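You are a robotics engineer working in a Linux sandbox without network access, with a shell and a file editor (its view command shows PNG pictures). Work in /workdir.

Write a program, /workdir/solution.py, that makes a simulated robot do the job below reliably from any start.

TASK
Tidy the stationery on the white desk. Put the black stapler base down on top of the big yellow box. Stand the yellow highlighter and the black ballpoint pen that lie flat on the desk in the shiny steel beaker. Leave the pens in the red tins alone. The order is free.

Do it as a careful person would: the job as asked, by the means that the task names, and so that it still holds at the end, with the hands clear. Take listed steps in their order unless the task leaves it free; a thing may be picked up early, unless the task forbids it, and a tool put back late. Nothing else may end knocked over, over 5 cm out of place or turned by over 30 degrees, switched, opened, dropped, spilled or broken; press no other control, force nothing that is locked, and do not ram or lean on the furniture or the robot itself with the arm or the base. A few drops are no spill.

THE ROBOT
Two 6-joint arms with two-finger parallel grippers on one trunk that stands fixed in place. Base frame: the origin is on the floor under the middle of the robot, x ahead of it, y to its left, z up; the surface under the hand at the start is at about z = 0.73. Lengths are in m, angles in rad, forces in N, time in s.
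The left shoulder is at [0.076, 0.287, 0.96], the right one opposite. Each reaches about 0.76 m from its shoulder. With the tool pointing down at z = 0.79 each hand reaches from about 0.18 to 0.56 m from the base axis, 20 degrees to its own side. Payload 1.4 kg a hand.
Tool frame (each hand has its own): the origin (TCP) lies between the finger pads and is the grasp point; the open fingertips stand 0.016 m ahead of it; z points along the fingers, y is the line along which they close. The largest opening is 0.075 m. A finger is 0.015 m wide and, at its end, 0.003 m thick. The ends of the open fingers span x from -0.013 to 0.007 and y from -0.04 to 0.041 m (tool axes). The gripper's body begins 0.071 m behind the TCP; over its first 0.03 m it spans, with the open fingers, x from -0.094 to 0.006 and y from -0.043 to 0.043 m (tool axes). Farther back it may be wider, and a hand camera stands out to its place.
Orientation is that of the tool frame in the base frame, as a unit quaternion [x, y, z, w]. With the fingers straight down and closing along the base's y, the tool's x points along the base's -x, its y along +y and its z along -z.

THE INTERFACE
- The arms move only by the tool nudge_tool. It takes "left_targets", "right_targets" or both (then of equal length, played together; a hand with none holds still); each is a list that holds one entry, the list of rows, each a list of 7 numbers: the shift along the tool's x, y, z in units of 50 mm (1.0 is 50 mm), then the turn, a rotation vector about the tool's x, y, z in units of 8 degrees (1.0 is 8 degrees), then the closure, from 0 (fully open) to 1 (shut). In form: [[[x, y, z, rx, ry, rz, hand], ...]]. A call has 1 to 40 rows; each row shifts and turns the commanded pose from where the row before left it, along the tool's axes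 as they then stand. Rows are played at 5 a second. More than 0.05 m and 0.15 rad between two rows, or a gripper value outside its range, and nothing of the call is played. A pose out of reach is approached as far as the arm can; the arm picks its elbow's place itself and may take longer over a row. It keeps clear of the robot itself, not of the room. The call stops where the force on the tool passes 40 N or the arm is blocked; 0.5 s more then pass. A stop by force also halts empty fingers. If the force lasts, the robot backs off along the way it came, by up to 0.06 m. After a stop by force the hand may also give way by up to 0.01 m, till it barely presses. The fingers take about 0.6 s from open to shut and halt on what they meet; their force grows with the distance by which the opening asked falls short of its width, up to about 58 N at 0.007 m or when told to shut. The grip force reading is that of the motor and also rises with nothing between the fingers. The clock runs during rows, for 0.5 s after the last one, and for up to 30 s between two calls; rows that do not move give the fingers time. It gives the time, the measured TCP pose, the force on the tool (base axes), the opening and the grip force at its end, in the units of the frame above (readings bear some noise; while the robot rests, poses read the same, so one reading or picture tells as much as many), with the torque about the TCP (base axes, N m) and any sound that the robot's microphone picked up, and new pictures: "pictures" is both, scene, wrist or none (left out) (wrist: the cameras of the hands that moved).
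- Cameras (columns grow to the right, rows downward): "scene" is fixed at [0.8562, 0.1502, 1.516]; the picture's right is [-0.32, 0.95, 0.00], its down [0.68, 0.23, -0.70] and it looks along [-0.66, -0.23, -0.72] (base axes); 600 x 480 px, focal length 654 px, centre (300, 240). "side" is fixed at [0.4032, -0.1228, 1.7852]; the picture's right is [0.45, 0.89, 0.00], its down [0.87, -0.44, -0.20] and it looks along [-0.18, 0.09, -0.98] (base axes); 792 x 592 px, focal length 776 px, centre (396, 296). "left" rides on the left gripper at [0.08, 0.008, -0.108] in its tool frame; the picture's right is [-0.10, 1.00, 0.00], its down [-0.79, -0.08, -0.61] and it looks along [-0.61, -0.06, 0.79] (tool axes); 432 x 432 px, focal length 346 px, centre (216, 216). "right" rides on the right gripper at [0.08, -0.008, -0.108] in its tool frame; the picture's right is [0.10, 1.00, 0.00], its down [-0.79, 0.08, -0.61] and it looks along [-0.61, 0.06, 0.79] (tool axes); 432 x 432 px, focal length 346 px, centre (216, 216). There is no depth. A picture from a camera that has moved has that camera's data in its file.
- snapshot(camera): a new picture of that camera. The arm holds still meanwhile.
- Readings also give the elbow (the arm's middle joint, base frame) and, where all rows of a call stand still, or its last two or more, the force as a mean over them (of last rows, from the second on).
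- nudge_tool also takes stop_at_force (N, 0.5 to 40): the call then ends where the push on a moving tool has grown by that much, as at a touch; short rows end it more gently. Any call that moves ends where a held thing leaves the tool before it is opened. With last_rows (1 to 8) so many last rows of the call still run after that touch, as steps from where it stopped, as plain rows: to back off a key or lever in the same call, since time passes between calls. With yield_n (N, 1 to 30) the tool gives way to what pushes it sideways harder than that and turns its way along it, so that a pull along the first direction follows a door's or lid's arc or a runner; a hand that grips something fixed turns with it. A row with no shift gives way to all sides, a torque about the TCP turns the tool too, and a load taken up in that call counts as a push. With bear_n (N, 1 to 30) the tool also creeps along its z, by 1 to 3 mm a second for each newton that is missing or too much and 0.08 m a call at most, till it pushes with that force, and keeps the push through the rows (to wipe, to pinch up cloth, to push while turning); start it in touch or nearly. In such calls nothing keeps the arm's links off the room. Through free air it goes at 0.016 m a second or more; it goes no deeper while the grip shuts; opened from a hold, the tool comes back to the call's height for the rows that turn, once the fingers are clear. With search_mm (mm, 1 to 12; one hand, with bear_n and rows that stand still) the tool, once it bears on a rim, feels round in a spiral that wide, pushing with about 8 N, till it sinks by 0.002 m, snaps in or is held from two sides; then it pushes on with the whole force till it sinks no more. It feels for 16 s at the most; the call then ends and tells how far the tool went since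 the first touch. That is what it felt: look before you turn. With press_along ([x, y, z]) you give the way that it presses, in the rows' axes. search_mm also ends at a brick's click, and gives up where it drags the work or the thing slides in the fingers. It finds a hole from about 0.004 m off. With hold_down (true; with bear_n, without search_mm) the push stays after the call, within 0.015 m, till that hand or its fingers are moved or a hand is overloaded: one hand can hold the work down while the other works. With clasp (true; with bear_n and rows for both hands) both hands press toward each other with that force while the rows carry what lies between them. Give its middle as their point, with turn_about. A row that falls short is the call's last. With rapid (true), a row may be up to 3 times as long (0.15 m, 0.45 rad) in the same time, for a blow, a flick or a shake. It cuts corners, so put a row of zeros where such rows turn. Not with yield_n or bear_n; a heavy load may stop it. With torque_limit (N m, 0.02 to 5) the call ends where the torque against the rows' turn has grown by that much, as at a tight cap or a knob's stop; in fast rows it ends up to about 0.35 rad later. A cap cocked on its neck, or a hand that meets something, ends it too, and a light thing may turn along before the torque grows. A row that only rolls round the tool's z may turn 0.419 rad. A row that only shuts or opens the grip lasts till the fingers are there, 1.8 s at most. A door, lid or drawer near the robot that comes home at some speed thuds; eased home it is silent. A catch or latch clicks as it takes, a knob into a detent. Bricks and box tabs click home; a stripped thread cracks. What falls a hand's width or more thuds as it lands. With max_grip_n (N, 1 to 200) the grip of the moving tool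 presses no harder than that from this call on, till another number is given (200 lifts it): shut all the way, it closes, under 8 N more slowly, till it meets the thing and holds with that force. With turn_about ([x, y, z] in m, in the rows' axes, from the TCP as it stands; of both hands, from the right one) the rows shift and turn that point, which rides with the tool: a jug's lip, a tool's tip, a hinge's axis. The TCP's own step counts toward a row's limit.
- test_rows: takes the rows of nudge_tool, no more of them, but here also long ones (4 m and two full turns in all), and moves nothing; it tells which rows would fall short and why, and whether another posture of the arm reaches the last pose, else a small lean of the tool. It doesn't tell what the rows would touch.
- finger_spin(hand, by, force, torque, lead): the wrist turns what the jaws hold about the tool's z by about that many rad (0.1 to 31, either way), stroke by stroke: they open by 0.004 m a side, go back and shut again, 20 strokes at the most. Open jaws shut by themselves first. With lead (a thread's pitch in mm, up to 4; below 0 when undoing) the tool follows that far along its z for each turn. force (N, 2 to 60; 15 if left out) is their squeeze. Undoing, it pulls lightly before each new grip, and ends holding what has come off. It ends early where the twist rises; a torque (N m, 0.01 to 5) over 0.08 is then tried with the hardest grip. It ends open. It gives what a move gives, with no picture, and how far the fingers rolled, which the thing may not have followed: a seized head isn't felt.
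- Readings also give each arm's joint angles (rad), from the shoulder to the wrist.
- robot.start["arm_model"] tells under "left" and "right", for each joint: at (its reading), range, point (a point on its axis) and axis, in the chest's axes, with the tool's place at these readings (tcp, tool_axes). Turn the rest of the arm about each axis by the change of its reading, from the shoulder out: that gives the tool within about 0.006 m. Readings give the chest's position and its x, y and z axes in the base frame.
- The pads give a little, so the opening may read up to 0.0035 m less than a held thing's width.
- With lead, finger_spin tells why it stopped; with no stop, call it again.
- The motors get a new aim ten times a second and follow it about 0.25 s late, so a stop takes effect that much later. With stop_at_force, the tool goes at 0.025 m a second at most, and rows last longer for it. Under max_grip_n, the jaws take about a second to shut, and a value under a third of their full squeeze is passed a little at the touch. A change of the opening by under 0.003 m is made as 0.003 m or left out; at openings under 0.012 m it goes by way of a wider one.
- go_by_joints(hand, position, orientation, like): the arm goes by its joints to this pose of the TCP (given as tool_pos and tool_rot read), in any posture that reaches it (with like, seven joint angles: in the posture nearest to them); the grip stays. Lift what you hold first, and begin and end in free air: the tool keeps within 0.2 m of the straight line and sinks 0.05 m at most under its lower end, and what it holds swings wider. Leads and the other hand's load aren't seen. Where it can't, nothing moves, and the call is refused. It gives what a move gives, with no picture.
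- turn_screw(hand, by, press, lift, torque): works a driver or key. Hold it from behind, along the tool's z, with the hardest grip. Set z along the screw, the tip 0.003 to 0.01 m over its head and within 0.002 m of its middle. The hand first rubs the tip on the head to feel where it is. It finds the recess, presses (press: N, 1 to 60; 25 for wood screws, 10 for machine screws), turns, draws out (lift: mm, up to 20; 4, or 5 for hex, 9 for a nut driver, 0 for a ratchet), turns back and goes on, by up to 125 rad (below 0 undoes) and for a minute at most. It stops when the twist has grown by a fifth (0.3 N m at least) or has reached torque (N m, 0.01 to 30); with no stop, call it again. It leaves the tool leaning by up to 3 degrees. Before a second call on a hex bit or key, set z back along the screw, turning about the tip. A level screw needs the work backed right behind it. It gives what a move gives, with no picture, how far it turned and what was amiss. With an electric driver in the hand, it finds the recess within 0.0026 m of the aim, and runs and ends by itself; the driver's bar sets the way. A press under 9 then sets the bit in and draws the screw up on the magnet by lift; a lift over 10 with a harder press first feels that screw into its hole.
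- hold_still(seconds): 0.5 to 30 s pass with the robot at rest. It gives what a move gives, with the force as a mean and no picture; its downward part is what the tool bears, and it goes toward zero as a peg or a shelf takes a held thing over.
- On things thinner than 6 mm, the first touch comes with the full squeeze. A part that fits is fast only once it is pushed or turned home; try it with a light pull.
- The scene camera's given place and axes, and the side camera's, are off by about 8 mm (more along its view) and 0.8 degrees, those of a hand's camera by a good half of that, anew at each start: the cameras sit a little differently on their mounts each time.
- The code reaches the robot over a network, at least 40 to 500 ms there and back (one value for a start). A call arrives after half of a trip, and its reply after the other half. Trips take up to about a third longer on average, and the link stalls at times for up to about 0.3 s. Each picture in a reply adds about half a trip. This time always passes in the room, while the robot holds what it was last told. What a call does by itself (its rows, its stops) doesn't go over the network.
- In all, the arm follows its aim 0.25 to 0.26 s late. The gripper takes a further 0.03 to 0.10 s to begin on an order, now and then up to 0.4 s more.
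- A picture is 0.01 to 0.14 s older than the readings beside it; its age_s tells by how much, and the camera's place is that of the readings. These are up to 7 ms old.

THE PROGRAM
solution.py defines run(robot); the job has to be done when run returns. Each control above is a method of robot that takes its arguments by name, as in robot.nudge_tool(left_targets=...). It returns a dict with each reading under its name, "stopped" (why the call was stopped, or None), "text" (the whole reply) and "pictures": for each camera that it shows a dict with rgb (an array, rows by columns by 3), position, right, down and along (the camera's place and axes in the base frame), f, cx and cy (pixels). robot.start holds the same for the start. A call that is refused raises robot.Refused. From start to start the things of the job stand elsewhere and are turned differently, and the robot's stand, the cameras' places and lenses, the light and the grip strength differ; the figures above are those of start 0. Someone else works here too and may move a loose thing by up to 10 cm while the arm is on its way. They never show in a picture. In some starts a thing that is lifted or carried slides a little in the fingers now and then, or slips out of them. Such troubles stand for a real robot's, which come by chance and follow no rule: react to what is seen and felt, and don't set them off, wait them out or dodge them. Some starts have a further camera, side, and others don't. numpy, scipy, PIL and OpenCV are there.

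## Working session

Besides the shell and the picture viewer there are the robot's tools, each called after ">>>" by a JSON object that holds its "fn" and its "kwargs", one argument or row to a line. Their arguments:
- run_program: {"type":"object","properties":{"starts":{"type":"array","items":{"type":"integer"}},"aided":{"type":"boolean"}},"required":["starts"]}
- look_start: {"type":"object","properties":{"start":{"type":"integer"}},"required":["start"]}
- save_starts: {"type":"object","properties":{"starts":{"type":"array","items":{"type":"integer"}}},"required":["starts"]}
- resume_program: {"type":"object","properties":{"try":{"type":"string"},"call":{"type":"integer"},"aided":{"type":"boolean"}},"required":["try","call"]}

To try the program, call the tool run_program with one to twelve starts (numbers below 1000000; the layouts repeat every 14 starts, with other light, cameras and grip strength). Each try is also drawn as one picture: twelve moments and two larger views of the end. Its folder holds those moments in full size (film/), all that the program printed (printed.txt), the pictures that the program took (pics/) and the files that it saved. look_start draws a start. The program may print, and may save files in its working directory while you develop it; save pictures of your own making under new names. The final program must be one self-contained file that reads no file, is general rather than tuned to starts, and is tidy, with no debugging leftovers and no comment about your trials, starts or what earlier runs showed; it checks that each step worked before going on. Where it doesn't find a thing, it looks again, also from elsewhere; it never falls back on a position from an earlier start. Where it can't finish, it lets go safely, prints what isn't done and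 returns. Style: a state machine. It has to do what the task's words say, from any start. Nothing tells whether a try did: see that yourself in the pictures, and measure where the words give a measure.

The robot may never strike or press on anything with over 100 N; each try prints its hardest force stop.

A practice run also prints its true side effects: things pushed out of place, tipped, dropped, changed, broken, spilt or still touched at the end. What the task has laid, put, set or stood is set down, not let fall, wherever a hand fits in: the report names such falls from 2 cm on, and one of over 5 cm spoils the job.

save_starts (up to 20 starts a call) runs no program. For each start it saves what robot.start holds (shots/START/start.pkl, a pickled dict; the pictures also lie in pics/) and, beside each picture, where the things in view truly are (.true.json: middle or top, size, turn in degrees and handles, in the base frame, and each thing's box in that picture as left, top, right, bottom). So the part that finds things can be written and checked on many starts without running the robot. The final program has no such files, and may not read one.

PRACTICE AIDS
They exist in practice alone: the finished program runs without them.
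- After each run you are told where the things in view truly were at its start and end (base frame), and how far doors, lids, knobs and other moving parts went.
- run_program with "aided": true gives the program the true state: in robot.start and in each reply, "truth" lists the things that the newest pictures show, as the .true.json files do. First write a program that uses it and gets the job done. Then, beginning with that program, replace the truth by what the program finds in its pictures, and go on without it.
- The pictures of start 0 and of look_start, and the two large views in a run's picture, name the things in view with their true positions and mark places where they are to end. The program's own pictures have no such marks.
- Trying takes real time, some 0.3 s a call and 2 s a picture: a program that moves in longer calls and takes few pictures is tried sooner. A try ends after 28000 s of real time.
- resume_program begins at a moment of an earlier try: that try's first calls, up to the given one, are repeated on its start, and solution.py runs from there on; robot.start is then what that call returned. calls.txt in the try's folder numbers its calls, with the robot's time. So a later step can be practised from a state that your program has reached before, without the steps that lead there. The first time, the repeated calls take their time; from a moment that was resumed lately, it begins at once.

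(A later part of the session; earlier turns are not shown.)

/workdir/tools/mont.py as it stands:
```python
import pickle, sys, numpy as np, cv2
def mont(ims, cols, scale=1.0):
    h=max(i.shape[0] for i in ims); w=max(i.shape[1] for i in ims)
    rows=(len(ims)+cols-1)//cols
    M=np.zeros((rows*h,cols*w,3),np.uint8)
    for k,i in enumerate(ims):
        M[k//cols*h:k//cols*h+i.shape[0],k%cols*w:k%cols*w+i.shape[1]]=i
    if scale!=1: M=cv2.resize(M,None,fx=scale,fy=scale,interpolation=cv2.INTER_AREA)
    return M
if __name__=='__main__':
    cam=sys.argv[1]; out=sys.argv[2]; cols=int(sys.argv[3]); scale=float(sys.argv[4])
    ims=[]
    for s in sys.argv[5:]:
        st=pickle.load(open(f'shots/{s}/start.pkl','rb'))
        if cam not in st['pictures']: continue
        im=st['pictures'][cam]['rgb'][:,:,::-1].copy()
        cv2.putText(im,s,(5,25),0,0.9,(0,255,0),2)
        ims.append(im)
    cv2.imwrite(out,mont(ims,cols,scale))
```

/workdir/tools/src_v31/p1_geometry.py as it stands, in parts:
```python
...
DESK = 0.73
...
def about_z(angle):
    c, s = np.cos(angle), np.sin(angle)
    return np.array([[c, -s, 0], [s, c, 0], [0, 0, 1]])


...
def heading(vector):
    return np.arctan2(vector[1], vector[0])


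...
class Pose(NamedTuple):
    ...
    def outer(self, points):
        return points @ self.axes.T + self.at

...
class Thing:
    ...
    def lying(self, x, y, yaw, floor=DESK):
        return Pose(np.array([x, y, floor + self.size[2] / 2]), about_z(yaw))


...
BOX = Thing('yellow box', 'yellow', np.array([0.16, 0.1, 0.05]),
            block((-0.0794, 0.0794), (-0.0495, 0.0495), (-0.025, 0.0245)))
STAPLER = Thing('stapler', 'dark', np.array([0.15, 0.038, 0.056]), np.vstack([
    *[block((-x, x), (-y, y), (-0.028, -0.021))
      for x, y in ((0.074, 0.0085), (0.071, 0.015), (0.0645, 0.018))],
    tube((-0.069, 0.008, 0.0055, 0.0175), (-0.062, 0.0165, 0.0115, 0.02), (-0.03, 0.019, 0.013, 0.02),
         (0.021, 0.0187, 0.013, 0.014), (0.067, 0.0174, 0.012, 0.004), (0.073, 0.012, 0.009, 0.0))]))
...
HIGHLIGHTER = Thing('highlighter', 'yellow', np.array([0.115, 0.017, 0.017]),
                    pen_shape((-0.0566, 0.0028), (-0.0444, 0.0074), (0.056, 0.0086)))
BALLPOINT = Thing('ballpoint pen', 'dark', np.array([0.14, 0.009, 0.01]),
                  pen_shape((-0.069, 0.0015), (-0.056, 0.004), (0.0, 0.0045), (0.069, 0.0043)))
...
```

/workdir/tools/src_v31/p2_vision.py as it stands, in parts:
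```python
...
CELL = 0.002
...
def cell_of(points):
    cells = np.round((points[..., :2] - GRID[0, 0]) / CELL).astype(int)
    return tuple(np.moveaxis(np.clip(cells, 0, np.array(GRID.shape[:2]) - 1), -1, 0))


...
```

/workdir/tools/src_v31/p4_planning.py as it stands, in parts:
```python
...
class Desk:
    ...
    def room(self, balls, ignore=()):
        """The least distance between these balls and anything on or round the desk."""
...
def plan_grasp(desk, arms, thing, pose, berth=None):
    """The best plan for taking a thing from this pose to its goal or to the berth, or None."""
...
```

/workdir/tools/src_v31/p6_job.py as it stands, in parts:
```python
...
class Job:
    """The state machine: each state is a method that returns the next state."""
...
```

```bash
cd /workdir && sed -n 1130,1660p solution.py
```

```text
def plan_relay(desk, arms, thing, pose, further=True):
    """A plan that brings a thing to a berth from which it can go on to its goal, or None."""
    berths = list(free_places(desk, thing)) if further else []
    if fallen(thing, pose):
        side = np.sign(pose.axes[2, 1])
        berths = [*ledges(desk.poses[BOX.name], side), *(on_side(place, side) for place in berths)]
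    best, least = None, np.inf
    for berth in berths:
        first = plan_grasp(desk, arms, thing, pose, berth)
        if first and first.cost + RELAY_COST * fallen(thing, berth) < least:
            rest = (plan_relay(desk, arms, thing, berth, further=False) if fallen(thing, berth)
                    else plan_grasp(desk, arms, thing, berth))
            if rest and first.cost + rest.cost < least:
                best, least = first, first.cost + rest.cost
    return best and best._replace(cost=least + RELAY_COST)


def plan_vantage(desk, arm, point):
    """A tool pose from which the hand's camera looks at a point slantwise from above, or None."""
    choices = []
    for yaw, tilt in product(range(-120, 61, 15), (-15, -25, -35)):
        axes = about_z(arm.side * yaw * DEGREE) @ about_y(tilt * DEGREE) @ FINGERS_DOWN
        tool = Pose(point - axes @ WELL_SEEN, axes)
        cost = reach_cost(arm, tool) + ((yaw + 90) / 45) ** 2 + ((tilt + 35) / 15) ** 2
        if cost < WORST_COST and desk.room(arm_balls(arm, arm.joints(tool), FULL_OPENING)) > 0.03:
            choices.append((cost, tool))
    return min(choices, key=lambda choice: choice[0], default=(0, None))[1]


def rooms_at(desk, arm, joints, opening, load):
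    """The room round an arm with its load, and that round the load if it slid down in the fingers."""
    balls = arm_balls(arm, joints, opening)
    if not load:
        return [desk.room(balls)]
    thing, held = load
    cargo = carried(arm.pose(joints).then(held), thing_balls(thing))
    slid = np.c_[cargo[:, :2], np.maximum(cargo[:, 2] - SLIDE[thing], DESK + cargo[:, 3]), cargo[:, 3]]
    return [desk.room(body, [thing.name]) for body in (np.vstack([balls, cargo]), slid)]


def plan_path(desk, arm, start, goal, opening, load=None):
    """Postures that lead to the goal posture: the direct way, lifted where something stands in it."""
    line = np.linspace(start, goal, int(abs(goal - start).max() / 0.05) + 2)
    lattice = {(step, 0): joints for step, joints in enumerate(line)}
    for step, level in product(range(len(line)), range(1, LEVELS)):
        joints = arm.lifted(line[step], level * LEVEL)
        if arm.leeway(joints) > 0.02:
            lattice[step, level] = joints
    keys, postures, last = np.array(list(lattice)), np.array(list(lattice.values())), len(line) - 1
    places = np.array([arm.pose(joints).at for joints in postures])
    rooms = np.array([rooms_at(desk, arm, joints, opening, load) for joints in postures])
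    near_ends = np.minimum(*[rooms[end] + 0.3 * length(places - places[end])[:, None] for end in (0, last)])
    lack = np.maximum(np.minimum(near_ends, CLEARANCE) - rooms, 0).max(1)
    toll = 0.001 + (lack / 0.035) ** 2 + (lack / 0.025) ** 6
    costs = (abs(keys[:, None] - keys).max(2) == 1) * (length(places[:, None] - places) + toll)
    before = dijkstra(costs, indices=0, return_predecessors=True)[1]
    route = [last]
    while before[route[-1]] > 0:
        route.append(before[route[-1]])
    return postures[route[::-1]]


# ---------------------------------------------------------------------------- driving

BRISK, STEADY, GENTLE, SLOW = 0.036, 0.02, 0.013, 0.008     # m a row, or 3.6 times that in rad


class Trouble(Exception):
    """A step didn't go as planned."""


class Driver:
    """Moves the arms and takes pictures, and keeps the newest readings."""

    def __init__(self, robot):
        self.robot, self.reading, self.rig = robot, robot.start, Rig(robot.start)
        self.aims = {hand: arm.read_pose(self.joints(hand)) for hand, arm in self.rig.arms.items()}
        self.asked = dict.fromkeys(self.aims, FULL_OPENING)

    def joints(self, hand):
        return np.delete(self.reading[hand + '_joint angles'], 2)

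    def opening(self, hand):
        return self.reading[hand + '_width']

    def tool(self, hand):
        return self.rig.arms[hand].pose(self.joints(hand))

    def lag(self, hand):
        """How far the commanded place lies ahead of the hand."""
        return self.aims[hand].at - self.rig.arms[hand].read_pose(self.joints(hand)).at

    def play(self, hand, aims, pace, opening=None, **options):
        """Leads the commanded pose through these poses, which are given as the motors read."""
        if opening is not None:
            self.asked[hand] = opening
        closure = float(np.clip(1 - self.asked[hand] / FULL_OPENING, 0, 1))
        aims = [self.aims[hand], *aims]
        spans = [max(length(other.at - one.at), length(turn_of(one.axes.T @ other.axes)) / 3.6) + 1e-6
                 for one, other in zip(aims, aims[1:])]
        marks = np.r_[0, np.cumsum(spans)]
        times = np.linspace(0, marks[-1], int(marks[-1] / pace) + 2)
        places = interp1d(marks, [aim.at for aim in aims], axis=0)(times)
        turns = Slerp(marks, Rotation.from_matrix([aim.axes for aim in aims]))(times).as_matrix()
        poses = [Pose(*pair) for pair in zip(places, turns)]
        steps = [one.inverse().then(other) for one, other in zip(poses, poses[1:] + poses[-1:])]
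        rows = [[*(step.at / 0.05).tolist(), *(turn_of(step.axes) / (8 * DEGREE)).tolist(), closure]
                for step in steps]
        for first in range(0, len(rows), 40):
            options[hand + '_targets'] = [rows[first:first + 40]]
            try:
                self.reading = self.robot.nudge_tool(**options)
            except self.robot.Refused as refusal:
                self.aims[hand] = poses[first]
                raise Trouble(f'a move of the {hand} hand was refused: {refusal}')
            if self.reading['stopped'] or 'out of reach' in self.reading['text']:
                self.aims[hand] = self.rig.arms[hand].read_pose(self.joints(hand))
                raise Trouble(f"the {hand} hand was stopped: {self.reading['stopped'] or 'out of reach'}")
        self.aims[hand] = aims[-1]

    def travel(self, hand, path, pace, opening=None):
        """Goes through these postures."""
        self.play(hand, [self.rig.arms[hand].read_pose(joints) for joints in path], pace, opening)

    def ease(self, hand, goal, pace, opening=None):
        """Goes straight to a true pose, allowing for how far the arm trails its command."""
        arm, aim = self.rig.arms[hand], self.aims[hand]
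        joints = arm.joints(goal)
        if joints is None:
            raise Trouble(f'the {hand} hand cannot reach its goal')
        wanted, now = arm.read_pose(joints), arm.read_pose(self.joints(hand))
        lag = self.lag(hand)
        lag *= min(1, 0.012 / (length(lag) + 1e-9))
        self.play(hand, [Pose(wanted.at + lag, aim.axes @ now.axes.T @ wanted.axes)], pace, opening)

    def grip(self, hand, opening, **options):
        """Moves the fingers alone and waits for them."""
        try:
            self.play(hand, [self.aims[hand]], SLOW, opening, **options)
        except Trouble:                          # once more, from where the hand has come to rest
            self.play(hand, [self.aims[hand]], SLOW, opening, **options)
        self.reading = self.robot.hold_still(seconds=0.6)

    def look(self, *cameras):
        """New views from these cameras."""
        postures = {hand: (self.joints(hand), self.opening(hand)) for hand in self.rig.arms}
        return [View(self.rig, name, self.robot.snapshot(camera=name)['pictures'][name], postures)
                for name in cameras]


# ---------------------------------------------------------------------------- the job

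# Poses of the left tool (x, y, z, yaw and tilt in degrees); the right one mirrors them.
PARKED = (0.21, 0.49, 0.99, 35, -5)
TOUR = np.array([(0.46, 0.26, 0.97, 0, -8), (0.42, 0.26, 0.97, -75, 0), (0.42, 0.14, 0.94, -90, 15),
                 (0.3, 0.12, 0.93, -15, -25), (0.4, 0.06, 0.96, 45, -5), (0.3, 0.06, 0.98, -10, 0),
                 (0.28, 0.2, 0.99, 0, 0)])
DETOURS = (0, 0, 0, 0, 0), (0.02, 0.1, 0, 15, -5), (-0.04, 0.03, 0.01, -15, -10)
ORDER = HIGHLIGHTER, BALLPOINT, STAPLER
MOST_GRASPS, MOST_SEARCHES, MOST_CORRECTIONS, MOST_TROUBLES = 8, 3, 5, 15
STUCK = 0.014
FIRM_GRIP, LIGHT_GRIP = 200, 25     # N; the light one doesn't work the stapler


def station(arm, x, y, z, yaw, tilt):
    return Pose(np.array([x, y * arm.side, z]),
                about_z(yaw * DEGREE * arm.side) @ about_y(tilt * DEGREE) @ FINGERS_DOWN)


class Job:
    """The state machine: each state is a method that returns the next state."""

    def __init__(self, robot):
        self.driver = Driver(robot)
        self.rig = self.driver.rig
        self.desk = None
        self.views = []                          # taken since the last change on the desk
        self.thing = self.plan = self.stop = None
        self.held = None                         # the held thing's pose in the tool frame
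        self.source = None                       # where it lay
        self.released = set()
        self.grasps, self.misses, self.searches = Counter(), Counter(), Counter()
        self.surveys = self.corrections = self.troubles = 0

    @property
    def arm(self):
        return self.plan.arm

    # -- moving

    def go(self, arm, goal, opening=None):
        """Takes a hand, and what it holds, to a pose, clear of what is on the desk."""
        driver, joints = self.driver, arm.joints(goal)
        if joints is None:
            raise Trouble(f'the {arm.name} hand cannot reach its goal')
        load = (self.thing, self.held) if self.held else None
        path = plan_path(self.desk, arm, driver.joints(arm.name), joints, driver.opening(arm.name), load)
        driver.travel(arm.name, path, STEADY if load else BRISK, opening)

    def rise(self, height):
        """Lifts the working hand straight up, as far as it can go."""
        tool = self.driver.tool(self.arm.name)
        for part in (1, 0.7, 0.4):
            goal = tool.shifted(UP * height * part)
            if self.arm.leeway(self.arm.joints(goal)) > 0:
                self.driver.ease(self.arm.name, goal, GENTLE)
                break

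    def sink(self, goal, pace, opening=None):
        """Lowers the working hand to a pose, and gives by how much something has held it up."""
        driver, hand = self.driver, self.arm.name
        driver.ease(hand, goal, pace, opening)
        return min(driver.tool(hand).at[2] - goal.at[2], -driver.lag(hand)[2])

    def draw_back(self):
        """Takes the working hand up from its stop or, if a finger is under the thing, out sideways."""
        tool = self.driver.tool(self.arm.name)
        with suppress(Trouble):
            if self.stop.away[2] < 0 and not self.held:
                self.driver.ease(self.arm.name, tool.shifted(self.stop.away), SLOW)
            else:
                self.rise(np.clip(self.stop.hover.at[2] - tool.at[2], 0.01, 0.14))

    def let_go(self):
        self.held = None
        self.driver.grip(self.arm.name, max(self.stop.opening, self.driver.asked[self.arm.name]))

    def park(self, arm):
        if length(self.driver.tool(arm.name).at - station(arm, *PARKED).at) > 0.03:
            self.go(arm, station(arm, *PARKED), FULL_OPENING)

    # -- looking

    def tour(self, arm, count):
        """Adds the hand's views of its side of the desk, from other places each time."""
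        for pose in TOUR + DETOURS[count % len(DETOURS)]:
            with suppress(Trouble):
                self.driver.play(arm.name, [station(arm, *pose)], BRISK, FULL_OPENING)
            self.views += self.driver.look(arm.name)
        with suppress(Trouble):
            self.driver.play(arm.name, [station(arm, *PARKED)], BRISK)

    def look_closely(self, arm, goal):
        """Adds the hand's view of the top of the box or the beaker."""
        if goal.name in self.desk.poses:
            top = self.desk.poses[goal.name].at + UP * (goal.size[2] / 2 + 0.015)
            tool = plan_vantage(self.desk, arm, top)
            if tool:
                self.go(arm, tool, FULL_OPENING)
                self.views += self.driver.look(arm.name)

    def look(self):
        return self.driver.look(self.arm.name, *self.rig.fixed)

    # -- checking

    def movement(self, thing, views):
        """Notes where a thing is now and gives how far it moved; None if it is no longer there."""
        result = locate(thing, views, self.desk.poses, self.desk.bare)
        if result.sure:
            return self.desk.note(thing, result.pose)
        return None if result.refuted else 0

    def follow(self, thing, views):
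        """Like movement, for a thing that has to be there."""
        way = self.movement(thing, views)
        if way is None:
            raise Trouble(f'the {thing.name} is no longer there')
        return way

    def neighbours_moved(self, views):
        """Notes where the other tall things are now, and gives whether one of them has moved."""
        ways = [self.follow(other, views) for other in (BEAKER, BOX, STAPLER)
                if other is not self.thing and other.name in self.desk.poses]
        return max(ways, default=0) > 0.015

    def take_stock(self, views):
        """Notes where all the things are, and forgets those that are no longer where they were."""
        desk, poses = self.desk, self.desk.poses
        for name, thing in THINGS.items():
            if not (thing in PENS and desk.done(thing)):
                result = locate(thing, views, poses, desk.bare)
                if result and result.sure:
                    desk.note(thing, result.pose)
                elif result and result.refuted:
                    poses.pop(name, None)
            gone = name not in poses and (thing in self.released or self.searches[thing])
            if thing in PENS and BEAKER.name in poses and (gone or desk.done(thing)):
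                pose = find_standing(thing, poses[BEAKER.name], views)
                if pose:
                    poses[name] = pose

    def put_away(self, thing):
        """Whether a thing is at its goal; a stapler that has merely fallen there is set down anew."""
        return self.desk.done(thing) and (thing in PENS or thing in self.released)

    def holding(self):
        width = abs(self.held.axes[1]) @ self.thing.size
        return 0.55 * width < self.driver.opening(self.arm.name) < 1.1 * width + 0.002

    def check_grip(self):
        if not self.holding():
            raise Trouble(f'the {self.thing.name} is not in the hand')

    def check_hold(self):
        """Sees how the thing sits in the hand now, and gives the views."""
        self.check_grip()
        views, tool = self.look(), self.driver.tool(self.arm.name)
        self.held = fit_held(self.thing, tool, self.held, views)
        self.desk.poses[self.thing.name] = tool.then(self.held)
        return views

    def correct(self, state):
        """Goes back to an earlier state, but not for ever."""
        self.corrections += 1
        if self.corrections > MOST_CORRECTIONS:
            raise Trouble(f'the hand does not get in line with the {self.thing.name}')
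        return state

    # -- states

    def survey(self):
        """Looks at the desk from many sides, and calibrates the arms and cameras on it."""
        for hand, arm in self.rig.arms.items():
            with suppress(Trouble):
                self.driver.play(hand, [station(arm, *PARKED)], BRISK)
        self.views += self.driver.look(*self.rig.fixed)
        for arm in self.rig.arms.values():
            self.tour(arm, self.surveys)
        self.surveys += 1
        poses = calibrate(self.rig, self.views)
        if len(poses) < len(THINGS) and self.surveys < len(DETOURS):
            return self.survey
        self.desk, self.views = Desk(poses, self.views), []
        return self.inspect

    def inspect(self):
        """With both hands out of the way, sees how things stand."""
        for arm in self.rig.arms.values():
            self.park(arm)
        views, self.views = self.views + self.driver.look(*self.rig.fixed), []
        self.take_stock(views)
        return self.choose

    def choose(self):
        """Picks the next thing, the hand for it and the grasp."""
        desk = self.desk
        for thing in ORDER:
            if self.put_away(thing) or self.grasps[thing] >= MOST_GRASPS:
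                continue
            if thing.name in desk.poses and goal_of(thing).name in desk.poses:
                task = desk, self.rig.arms.values(), thing, desk.poses[thing.name]
                plan = plan_grasp(*task) or plan_relay(*task)
                if plan:
                    self.thing, self.plan = thing, plan
                    self.grasps[thing] += 1
                    self.corrections = 0
                    return self.approach
            elif self.searches[thing] < MOST_SEARCHES:
                self.thing = thing
                return self.search
        return self.finish

    def search(self):
        """Looks for what is missing with the hands' cameras."""
        for arm in self.rig.arms.values():
            self.look_closely(arm, goal_of(self.thing))
            self.park(arm)
            self.tour(arm, self.searches[self.thing] + 1)
        self.searches[self.thing] += 1
        return self.inspect

    def approach(self):
        self.stop = self.plan.grasp
        self.go(self.arm, self.stop.hover, FULL_OPENING)
        return self.descend

    def descend(self):
        """Goes down round the thing in stages, looking before each; deeper for a pen that was missed."""
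        thing = self.thing
        grasp = self.desk.poses[thing.name].inverse().then(self.stop.tool)
        lowest = 0 if thing is STAPLER else -0.003 * min(1 + self.misses[thing], 3)
        for heights, leeway in (((), 0.015), ((0.05,), 0.008), ((0.018, lowest), 0.008)):
            tool = self.desk.poses[thing.name].then(grasp)
            for height in heights:
                pace = GENTLE if height > 0.02 else SLOW
                if self.sink(tool.shifted(UP * height), pace, self.stop.opening) > STUCK:
                    raise Trouble(f'the hand does not get down to the {thing.name}')
            views = self.look()
            if self.neighbours_moved(views) or self.follow(thing, views) > leeway:
                self.draw_back()
                return self.correct(self.aim_anew)
        return self.take

    def aim_anew(self):
        """Plans the grasp again now that something has been moved."""
        thing, plan = self.thing, None
        if self.movement(thing, self.look()) is not None:
            plan = plan_grasp(self.desk, [self.arm], thing, self.desk.poses[thing.name])
        if not plan or plan.cost > self.plan.cost + 4:
            return self.inspect
        self.plan = plan
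        return self.approach

    def take(self):
        """Grips the thing and lifts it."""
        driver, hand = self.driver, self.arm.name
        self.source = self.desk.poses[self.thing.name]
        driver.grip(hand, 0, max_grip_n=LIGHT_GRIP if fallen(self.thing, self.source) else FIRM_GRIP)
        self.held = pinched(driver.tool(hand).inverse().then(self.source))
        self.misses[self.thing] += not self.holding()
        self.check_grip()
        self.rise(0.04)
        self.check_grip()
        return self.lay_down if self.plan.berth else self.carry

    def plan_stop(self):
        desk, arm, thing = self.desk, self.arm, self.thing
        stop = plan_release(desk, arm, thing, self.held, self.driver.joints(arm.name), WORST_COST)
        if not stop:
            raise Trouble(f'there is no way to put down the {thing.name}')
        self.stop = stop if thing is STAPLER else way_in(desk, arm, thing, self.held, stop)

    def carry(self):
        """Brings the thing over its goal, and there looks at both of them again."""
        thing = self.thing
        self.plan_stop()
        self.go(self.arm, self.stop.hover)
        self.follow(goal_of(thing), self.check_hold())
        self.plan_stop()
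        step = self.driver.tool(self.arm.name).inverse().then(self.stop.hover)
        if length(step.at) > 0.03 or length(turn_of(step.axes)) > 0.3:
            return self.correct(self.carry)
        return self.lower

    def lower(self):
        """Sets the thing down in stages, and sees that nothing is in its way."""
        thing, stop = self.thing, self.stop
        if thing is STAPLER:
            shifts = [UP * 0.016, UP * -0.004]
        else:
            at_rim = stop.away - UP * PEN_HOVER
            shifts = [stop.away, at_rim + UP * 0.02, *np.linspace(at_rim - UP * 0.012, 0, 4)]
        for shift in shifts:
            lag = self.sink(stop.tool.shifted(shift), SLOW)
            self.check_grip()
            if lag > STUCK:
                if thing is STAPLER or shift[2] + lag > 0.035:
                    raise Trouble(f'the {thing.name} has met something')
                break
        self.desk.poses[thing.name] = self.driver.tool(self.arm.name).then(self.held)
        if (self.movement(goal_of(thing), self.look()) or 0) > 0.015:
            self.draw_back()
            return self.correct(self.carry)
        return self.release

    def release(self):
        """Lets go and draws back. The thing only counts as put away once it is seen there."""
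        thing = self.thing
        self.released.add(thing)
        try:
            self.let_go()
            self.rise(max(self.stop.away[2], 0.07))
            self.look_closely(self.arm, goal_of(thing))
            self.park(self.arm)
        finally:
            del self.desk.poses[thing.name]
        return self.inspect

    def lay_down(self):
        """Lays the held thing down at its berth: back where it was, or where it is easier to take."""
        berth = self.plan.berth
        self.go(self.arm, berth.then(self.held.inverse()).shifted(UP * 0.03))
        self.check_hold()
        self.stop = berth_stop(self.thing, self.held, berth)
        for height in (0.016, -0.002):
            if self.sink(self.stop.tool.shifted(UP * height), SLOW) > STUCK:
                break
        self.let_go()
        self.desk.poses[self.thing.name] = berth
        self.draw_back()
        self.park(self.arm)
        del self.desk.poses[self.thing.name]
        return self.inspect

    def recover(self):
        """After trouble, gets the working hand empty and free."""
        self.views = []
        if self.plan:
            self.desk.failures.append((self.arm, self.plan.grasp.tool))
        if self.held:
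            self.driver.grip(self.arm.name, 0)
            if self.holding():
                self.draw_back()
                self.plan = self.plan._replace(berth=self.source)
                return self.lay_down
            self.desk.poses.pop(self.thing.name, None)
        if self.stop:
            self.let_go()
            self.draw_back()
        return self.inspect

    def give_up(self):
        """Leaves the hand empty and raised, as far as that can still be done."""
        if self.held:
            self.plan = self.plan._replace(berth=self.source)
            with suppress(Trouble):
                self.lay_down()
        if self.stop:
            with suppress(Trouble):
                self.let_go()
                self.draw_back()
        return self.finish

    def finish(self):
        for thing in ORDER:
            if not self.desk.done(thing):
                where = 'on' if thing is STAPLER else 'in'
                print(f'Not done: the {thing.name} is not seen {where} the {goal_of(thing).name}.')


def run(robot):
    job = Job(robot)
    state = job.survey
    while state:
        try:
            state = state()
        except Trouble as trouble:
            print(f'Trouble: {trouble}.')
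            job.troubles += 1
            state = job.recover if job.troubles < MOST_TROUBLES else job.give_up
```

```bash
cd /workdir && ls runs | tail -12 && ls runs/031_start125 && cat runs/031_start125/printed.txt && cat tools/load.py && cat src/dev_footer.py src/dev_accident.py && cat tools/pm.py && cat tools/ed.py && cat build.sh; ls runs/031_start125/pics | grep png | tr '\n' ' '
```

```text
030_start100
030_start115
030_start17
030_start3
030_start31
031_start119
031_start120
031_start121
031_start122
031_start123
031_start124
031_start125
calls.txt
film
film.png
pics
printed.txt
solution.py
Trouble: the left hand was stopped: stopped in row 5 (left hand): the held thing left the tool; the commanded pose is now the measured one.
Trouble: the left hand was stopped: stopped in row 11 (left hand): the held thing left the tool; the commanded pose is now the measured one.
import glob,pickle,json,sys,time,types
def source(parts=None):
    return ''.join(open(f).read() for f in sorted(glob.glob('/workdir/src/p[0-9]*_*.py')))
exec(compile(source(),'prog','exec'))
np.set_printoptions(precision=3,suppress=True,linewidth=170)
TRUE={'photo paper box':BOX,'stapler':STAPLER,'steel beaker':BEAKER,'highlighter':HIGHLIGHTER,'ballpoint pen':BALLPOINT}
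def truth_poses(things):
    return {TRUE[t['name']].name:TRUE[t['name']].lying(*t['centre'][:2],np.radians(t['yaw'])) for t in things if t['name'] in TRUE}
def postures_of(r): return {h:(np.delete(r[h+'_joint angles'],2),r[h+'_width']) for h in ('left','right')}
def shot(s):
    st=pickle.load(open(f'/workdir/shots/{s}/start.pkl','rb'));T=[]
    for f in glob.glob(f'/workdir/shots/{s}/pics/*.true.json'): T+=json.load(open(f))['things']
    return st,truth_poses(T)
def dyaw(a,b): return np.degrees((heading(a.axes[:,0])-heading(b.axes[:,0])+np.pi)%(2*np.pi)-np.pi)
def draw(view,items,scale=1,mask=None):
    im=np.dstack([view.grey]*3);im[...,0]-=view.tones['yellow'].clip(0)*.7;im=(255*(im.clip(0,255)/255)**.7)
    m=view.clear if mask is None else mask
    im[...,2]+=(1-m)*40;im=cv2.resize(im.clip(0,255).astype(np.uint8),None,fx=scale,fy=scale,interpolation=cv2.INTER_CUBIC)
    for P,col in items:
        if view.camera.depth(P).min()<0.02: continue
        u=(view.camera.project(P)+.5)*scale-.5
        cv2.polylines(im,[cv2.convexHull((u*8).astype(np.int32))],True,col,1,cv2.LINE_AA,3)
    return im
def survey_log(run):
    L=pickle.load(open(f'/workdir/runs/{run}/log.pkl','rb'));rig=Rig(L[0]['r']);views=[];T={}
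    for e in L[1:]:
        for c,p in e['r'].get('pictures',{}).items(): views.append(View(rig,c,p,postures_of(e['r'])))
        T.update(truth_poses(e['r'].get('truth',[])))
    T.update(truth_poses(L[0]['r']['truth']))
    return L,rig,views,T
import os
def truth3d(things):
    out={}
    for t in things:
        if t['name'] in TRUE:
            th=TRUE[t['name']];c=np.array(t['centre'],float);out[th.name]=(c,t.get('yaw'),t.get('tilt'),t)
    return out
def recorded(run,redo=False):
    """rig (calibrated), survey views, poses, calls: list of (i,name,kw,reply,postures,view)"""
    st,L=pickle.load(open(f'/workdir/runs/{run}/rec.pkl','rb'));rig=Rig(st);rd=st;C=[]
    for i,(n,kw,r) in enumerate(L):
        if 'left_tool_pos' in r: rd=r
        C.append(types.SimpleNamespace(i=i,name=n,kw=kw,r=r,rd=rd,post=postures_of(rd),cam=kw.get('camera')))
    def view(c): return View(rig,c.cam,c.r['pictures'][c.cam],c.post)
    k=[c.i for c in C if c.cam=='right'][6]
    f=f'/workdir/runs/{run}/cal.pkl'
    if redo or not os.path.exists(f):
        views=[view(c) for c in C[:k+1] if c.cam];P=calibrate(rig,views)
        pickle.dump(({h:rig.faults(h) for h in [*rig.arms,*rig.fixed]},{k:tuple(v) for k,v in P.items()}),open(f,'wb'))
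    F,P=pickle.load(open(f,'rb'))
    for h,x in F.items(): rig.calibrate(h,x)
    return st,rig,{k:Pose(*v) for k,v in P.items()},C,view,k


# ---- dev only
import pickle, traceback, functools
_run = run
NOSIDE = False


class _Rec:
    def __init__(self, robot):
        self._r, self.start, self.Refused, self.log = robot, robot.start, robot.Refused, []
        if NOSIDE:
            self.start = dict(robot.start, pictures={k: v for k, v in robot.start['pictures'].items() if k != 'side'})

    def __getattr__(self, name):
        def call(**kw):
            r = getattr(self._r, name)(**kw)
            self.log.append((name, kw, r))
            return r
        return call


def _trace(owner, name, show, before=False):
    f = owner[name] if isinstance(owner, dict) else getattr(owner, name)

    @functools.wraps(f)
    def g(*a, **k):
        if before:
            print(name, len(a[0].driver.robot.log))
        r = f(*a, **k)
        if show:
            print('  ' + name, show(r, *a))
        return r
    owner.__setitem__(name, g) if isinstance(owner, dict) else setattr(owner, name, g)


for _n in 'survey inspect choose search approach descend aim_anew take carry lower release lay_down recover give_up finish'.split() + list(globals().get('_MORE', ())):
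    _trace(Job, _n, None, True)
_trace(Job, 'sink', lambda r, job, goal, *a: f'{((job.driver.tool(job.arm.name).at - goal.at) * 1000).round()} {r * 1000:.0f}')
_trace(globals(), 'locate', lambda r, t, *a: f'{t.name} ' + (f'{r.pose.at.round(3)} up {r.pose.axes[2, 2]:.2f} {r.in_sight:.2f} {r.quality:.2f}' if r else 'None'))
_trace(globals(), 'find_standing', lambda r, t, *a: f'{t.name} {r and r.at.round(3)}')
_trace(globals(), 'fit_held', lambda r, t, tool, held, v: f'{held.at.round(3)} -> {r.at.round(3)} turn {length(turn_of(held.axes.T @ r.axes)):.2f}')
_trace(Job, 'choose', lambda s, job: (r := job.plan) and f'{job.thing.name} ' + (f'{r.arm.name} {r.cost:.1f} open {r.grasp.opening:.3f} {r.berth and r.berth.at.round(2)}' if r else 'None'))


def run(robot):
    rec = _Rec(robot)
    import sys
    out, sys.stdout = sys.stdout, open('dev.txt', 'w')
    try:
        _run(rec)
    except Exception:
        traceback.print_exc(file=sys.stdout)
        print('CRASH', file=out)
    finally:
        sys.stdout.close()
        sys.stdout = out
        pickle.dump((rec.start, rec.log), open('rec.pkl', 'wb'))


import os
ORDER = STAPLER,
_carry = Job.carry


def _accident(self):
    if getattr(self, 'dropped', 0):
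        return _carry(self)
    self.dropped = 1
    seed = int(''.join(c for c in os.getcwd().split('start')[-1] if c.isdigit()) or 0)
    self.plan_stop()
    arm, driver = self.arm, self.driver
    path = plan_path(self.desk, arm, driver.joints(arm.name), arm.joints(self.stop.hover), driver.opening(arm.name), (self.thing, self.held))
    path = np.vstack([np.linspace(a, b, 6)[1:] for a, b in zip(path, path[1:])])
    box = self.desk.poses[BOX.name]
    out = [length(np.maximum(abs(box.inner(arm.pose(j).then(self.held).at))[:2] - BOX.size[:2] / 2, 0)) for j in path]
    k = int(np.argmax(np.array(out) < (0.004, 0.01, 0.02)[seed % 3]))
    driver.travel(arm.name, path[:k + 1], STEADY)
    driver.grip(arm.name, FULL_OPENING)
    self.rise(0.05)
    raise Trouble('accident')


Job.carry = _accident
import sys,cv2,glob,os
sys.path.insert(0,'tools')
from mont import mont
run,cols,scale=sys.argv[1],int(sys.argv[2]),float(sys.argv[3])
ims=[]
for n in sys.argv[4:]:
    f=glob.glob(f'runs/{run}/pics/{int(n):03d}_*.png')[0]
    im=cv2.imread(f); im=cv2.resize(im,(600,int(600*im.shape[0]/im.shape[1]))) if im.shape[1]>600 else im
    cv2.putText(im,os.path.basename(f),(5,25),0,0.9,(0,255,0),2); ims.append(im)
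cv2.imwrite('view/pm.png',mont(ims,cols,scale))
def sub(p,*pairs):
    p='/workdir/src/'+p;s=open(p).read()
    for a,b in pairs:
        assert s.count(a)==1,(p,a,s.count(a));s=s.replace(a,b)
    open(p,'w').write(s)
def between(p,a,b,new):
    p='/workdir/src/'+p;s=open(p).read();i=s.index(a);j=s.index(b,i)
    open(p,'w').write(s[:i]+new+s[j:])
#!/bin/bash
cd /workdir; cat src/p[0-9]*_*.py > solution.py; [ -n "$2" ] && cat src/dev_$2.py >> solution.py; [ "$1" = dev ] && cat src/dev_footer.py >> solution.py; python -m py_compile solution.py && wc -l solution.py
000_left.png 000_right.png 000_scene.png 000_side.png 004_scene.png 005_side.png 007_left.png 010_left.png 012_left.png 015_left.png 017_left.png 020_left.png 022_left.png 026_right.png 028_right.png 031_right.png 033_right.png 036_right.png 038_right.png 040_right.png 043_scene.png 044_side.png 047_right.png 048_scene.png 049_side.png 051_right.png 052_scene.png 053_side.png 056_right.png 057_scene.png 058_side.png 065_right.png 066_scene.png 067_side.png 075_right.png 077_scene.png 078_side.png 084_right.png 087_scene.png 088_side.png 091_left.png 092_scene.png 093_side.png 095_left.png 096_scene.png 097_side.png 100_left.png 101_scene.png 102_side.png 114_scene.png 115_side.png 117_left.png 118_scene.png 119_side.png 121_left.png 122_scene.png 123_side.png 126_left.png 127_scene.png 128_side.png 141_scene.png 142_side.png 144_left.png 148_left.png 150_left.png 152_left.png 155_left.png 157_left.png 159_left.png 161_left.png 165_right.png 168_right.png 170_right.png 173_right.png 175_right.png 177_right.png 179_right.png 181_right.png 184_scene.png 185_side.png 187_left.png 191_left.png 193_left.png 195_left.png 197_left.png 200_left.png 202_left.png 204_left.png 207_right.png 211_right.png 213_right.png 215_right.png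 217_right.png 219_right.png 222_right.png 224_right.png 226_scene.png 227_side.png 229_left.png 230_scene.png 231_side.png 233_left.png 234_scene.png 235_side.png 238_left.png 239_scene.png 240_side.png 245_left.png 246_scene.png 247_side.png 250_left.png 251_scene.png 252_side.png 257_left.png 259_scene.png 260_side.png 
```

```bash
cd /workdir; cat runs/031_start125/calls.txt | cut -c1-120 | sed -n 60,215p
```

```text
60 95.2 s nudge_tool
61 96.9 s nudge_tool
62 98.5 s nudge_tool
63 98.7 s snapshot
64 98.9 s snapshot
65 99.2 s snapshot
66 100.7 s nudge_tool
67 102.0 s hold_still
68 104.8 s nudge_tool
69 109.7 s nudge_tool
70 109.8 s snapshot
71 114.4 s nudge_tool
72 114.6 s snapshot
73 114.8 s snapshot
74 120.8 s nudge_tool
75 120.9 s snapshot
76 121.1 s snapshot
77 121.4 s snapshot
78 123.7 s nudge_tool
79 123.9 s snapshot
80 124.1 s snapshot
81 124.4 s snapshot
82 127.1 s nudge_tool
83 128.6 s nudge_tool
84 128.7 s snapshot
85 129.0 s snapshot
86 129.2 s snapshot
87 131.4 s nudge_tool
88 132.7 s hold_still
89 134.5 s nudge_tool
90 135.5 s nudge_tool
91 136.8 s hold_still
92 138.1 s nudge_tool
93 139.3 s hold_still
94 141.1 s nudge_tool
95 145.1 s nudge_tool
96 145.3 s snapshot
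97 145.5 s snapshot
98 151.2 s nudge_tool
99 151.4 s snapshot
100 151.6 s snapshot
101 151.9 s snapshot
102 154.3 s nudge_tool
103 154.4 s snapshot
104 154.7 s snapshot
105 154.9 s snapshot
106 157.7 s nudge_tool
107 159.2 s nudge_tool
108 159.3 s snapshot
109 159.6 s snapshot
110 159.9 s snapshot
111 162.2 s nudge_tool
112 163.4 s hold_still
113 165.1 s nudge_tool
114 168.7 s nudge_tool
115 169.8 s nudge_tool
116 171.0 s hold_still
117 172.3 s nudge_tool
118 173.5 s hold_still
119 176.3 s nudge_tool
120 180.5 s nudge_tool
121 180.6 s snapshot
122 180.9 s snapshot
123 186.2 s nudge_tool
124 186.4 s snapshot
125 191.0 s nudge_tool
126 193.7 s nudge_tool
127 193.8 s snapshot
128 197.0 s nudge_tool
129 197.1 s snapshot
130 198.9 s nudge_tool
131 199.1 s snapshot
132 202.4 s nudge_tool
133 202.6 s snapshot
134 205.3 s nudge_tool
135 205.5 s snapshot
136 208.0 s nudge_tool
137 208.2 s snapshot
138 209.9 s nudge_tool
139 210.1 s snapshot
140 212.2 s nudge_tool
141 216.8 s nudge_tool
142 216.9 s snapshot
143 221.5 s nudge_tool
144 224.1 s nudge_tool
145 224.3 s snapshot
146 227.4 s nudge_tool
147 227.6 s snapshot
148 229.3 s nudge_tool
149 229.5 s snapshot
150 232.8 s nudge_tool
151 233.0 s snapshot
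152 235.7 s nudge_tool
153 236.0 s snapshot
154 238.6 s nudge_tool
155 238.7 s snapshot
156 240.5 s nudge_tool
157 240.6 s snapshot
158 242.8 s nudge_tool
159 242.9 s snapshot
160 243.2 s snapshot
161 252.8 s nudge_tool
162 253.0 s snapshot
163 257.6 s nudge_tool
164 260.3 s nudge_tool
165 260.4 s snapshot
166 263.6 s nudge_tool
167 263.7 s snapshot
168 265.4 s nudge_tool
169 265.6 s snapshot
170 268.9 s nudge_tool
171 269.1 s snapshot
172 271.8 s nudge_tool
173 272.0 s snapshot
174 274.6 s nudge_tool
175 274.7 s snapshot
176 276.4 s nudge_tool
177 276.6 s snapshot
178 279.1 s nudge_tool
179 283.7 s nudge_tool
180 283.8 s snapshot
181 288.4 s nudge_tool
182 291.1 s nudge_tool
183 291.2 s snapshot
184 294.4 s nudge_tool
185 294.5 s snapshot
186 296.3 s nudge_tool
187 296.4 s snapshot
188 299.8 s nudge_tool
189 299.9 s snapshot
190 302.6 s nudge_tool
191 302.8 s snapshot
192 305.4 s nudge_tool
193 305.5 s snapshot
194 307.4 s nudge_tool
195 307.5 s snapshot
196 310.0 s nudge_tool
197 310.2 s snapshot
198 310.4 s snapshot
199 322.4 s nudge_tool
200 322.5 s snapshot
201 322.8 s snapshot
202 323.0 s snapshot
203 325.2 s nudge_tool
204 325.3 s snapshot
205 325.6 s snapshot
206 325.8 s snapshot
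207 328.4 s nudge_tool
208 329.9 s nudge_tool
209 330.1 s snapshot
210 330.3 s snapshot
211 330.6 s snapshot
212 332.8 s nudge_tool
213 334.1 s hold_still
214 335.8 s nudge_tool
215 339.9 s nudge_tool
```

```bash
cd /workdir && python tools/pm.py 031_start125 3 0.9 141 142 144 148 150 207
```

```text
(no output)
```

View /workdir/view/pm.png

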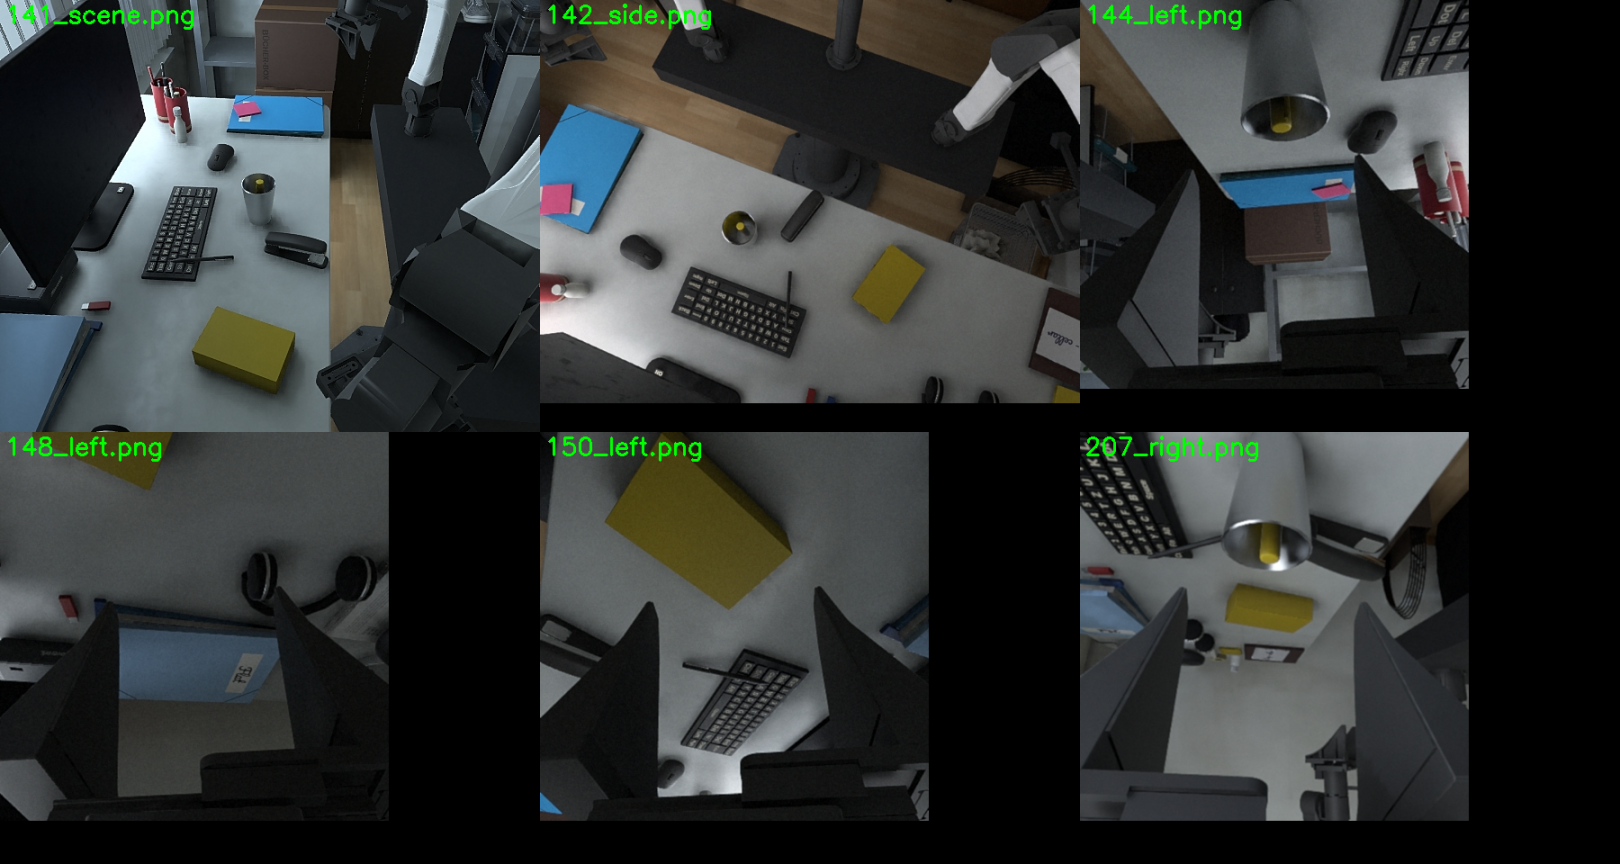

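```bash
cd /workdir
cat > src/dev_prop.py <<'EOF'


import os
SEED = int(''.join(c for c in os.getcwd().split('start')[-1] if c.isdigit()) or 0)
ORDER = (HIGHLIGHTER,) if SEED % 4 == 3 else (BALLPOINT,)
QUICK = True
_choose = Job.choose


def _berths(desk, pen):
    rng = np.random.default_rng(SEED)
    kind = 'keys' if SEED % 5 < 3 else 'box' if SEED % 5 == 3 else 'stapler'
    out = {0: 0.05, 1: 0.065, 2: 0.1}.get(SEED % 5, 0.095) * pen.size[0] / 0.14
    for _ in range(200):
        if kind == 'keys':
            y, yaw = rng.uniform(-0.1, 0.1), rng.uniform(-0.7, 0.7)
            i0, j = cell_of(np.array([0.45, y]))
            x = 0.45 + CELL * np.argmax(desk.gap[i0:, j] == 0)
            if not 0.46 < x < 0.62:
                continue
            edge, floor = np.array([x, y, 0]), DESK + 0.02
        else:
            other = BOX if kind == 'box' else STAPLER
            base, side = desk.poses[other.name], rng.choice([-1, 1])
            edge = base.outer(np.array([rng.uniform(-0.04, 0.04), side * other.size[1] / 2, 0]))
            yaw, floor = heading(-side * base.axes[:, 1]) + rng.uniform(-0.5, 0.5), DESK + other.size[2] + 0.008
        way = about_z(yaw)[:, 0]
        middle = edge + way * (pen.size[0] / 2 - out)
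        free = edge - way * out
        if desk.bare[cell_of(free)] and desk.room(np.r_[free[:2], DESK + 0.02, 0][None], [pen.name]) > 0.02:
            yield pen.lying(*middle[:2], yaw + np.pi * rng.integers(2), floor)


def _prop(self):
    pen = ORDER[0]
    if not getattr(self, 'dropped', 0):
        self.dropped = 1
        for k, berth in enumerate(_berths(self.desk, pen)):
            plan = plan_grasp(self.desk, self.rig.arms.values(), pen, self.desk.poses[pen.name], berth)
            if plan and plan.cost < 6 + k / 3:
                self.thing, self.plan = pen, plan
                print('berth', berth.at.round(3))
                return self.approach
        return None
    if QUICK and self.searches[pen]:
        return None
    return _choose(self)


Job.choose = _prop
EOF
./build.sh dev prop
```

```text
1768 solution.py
```

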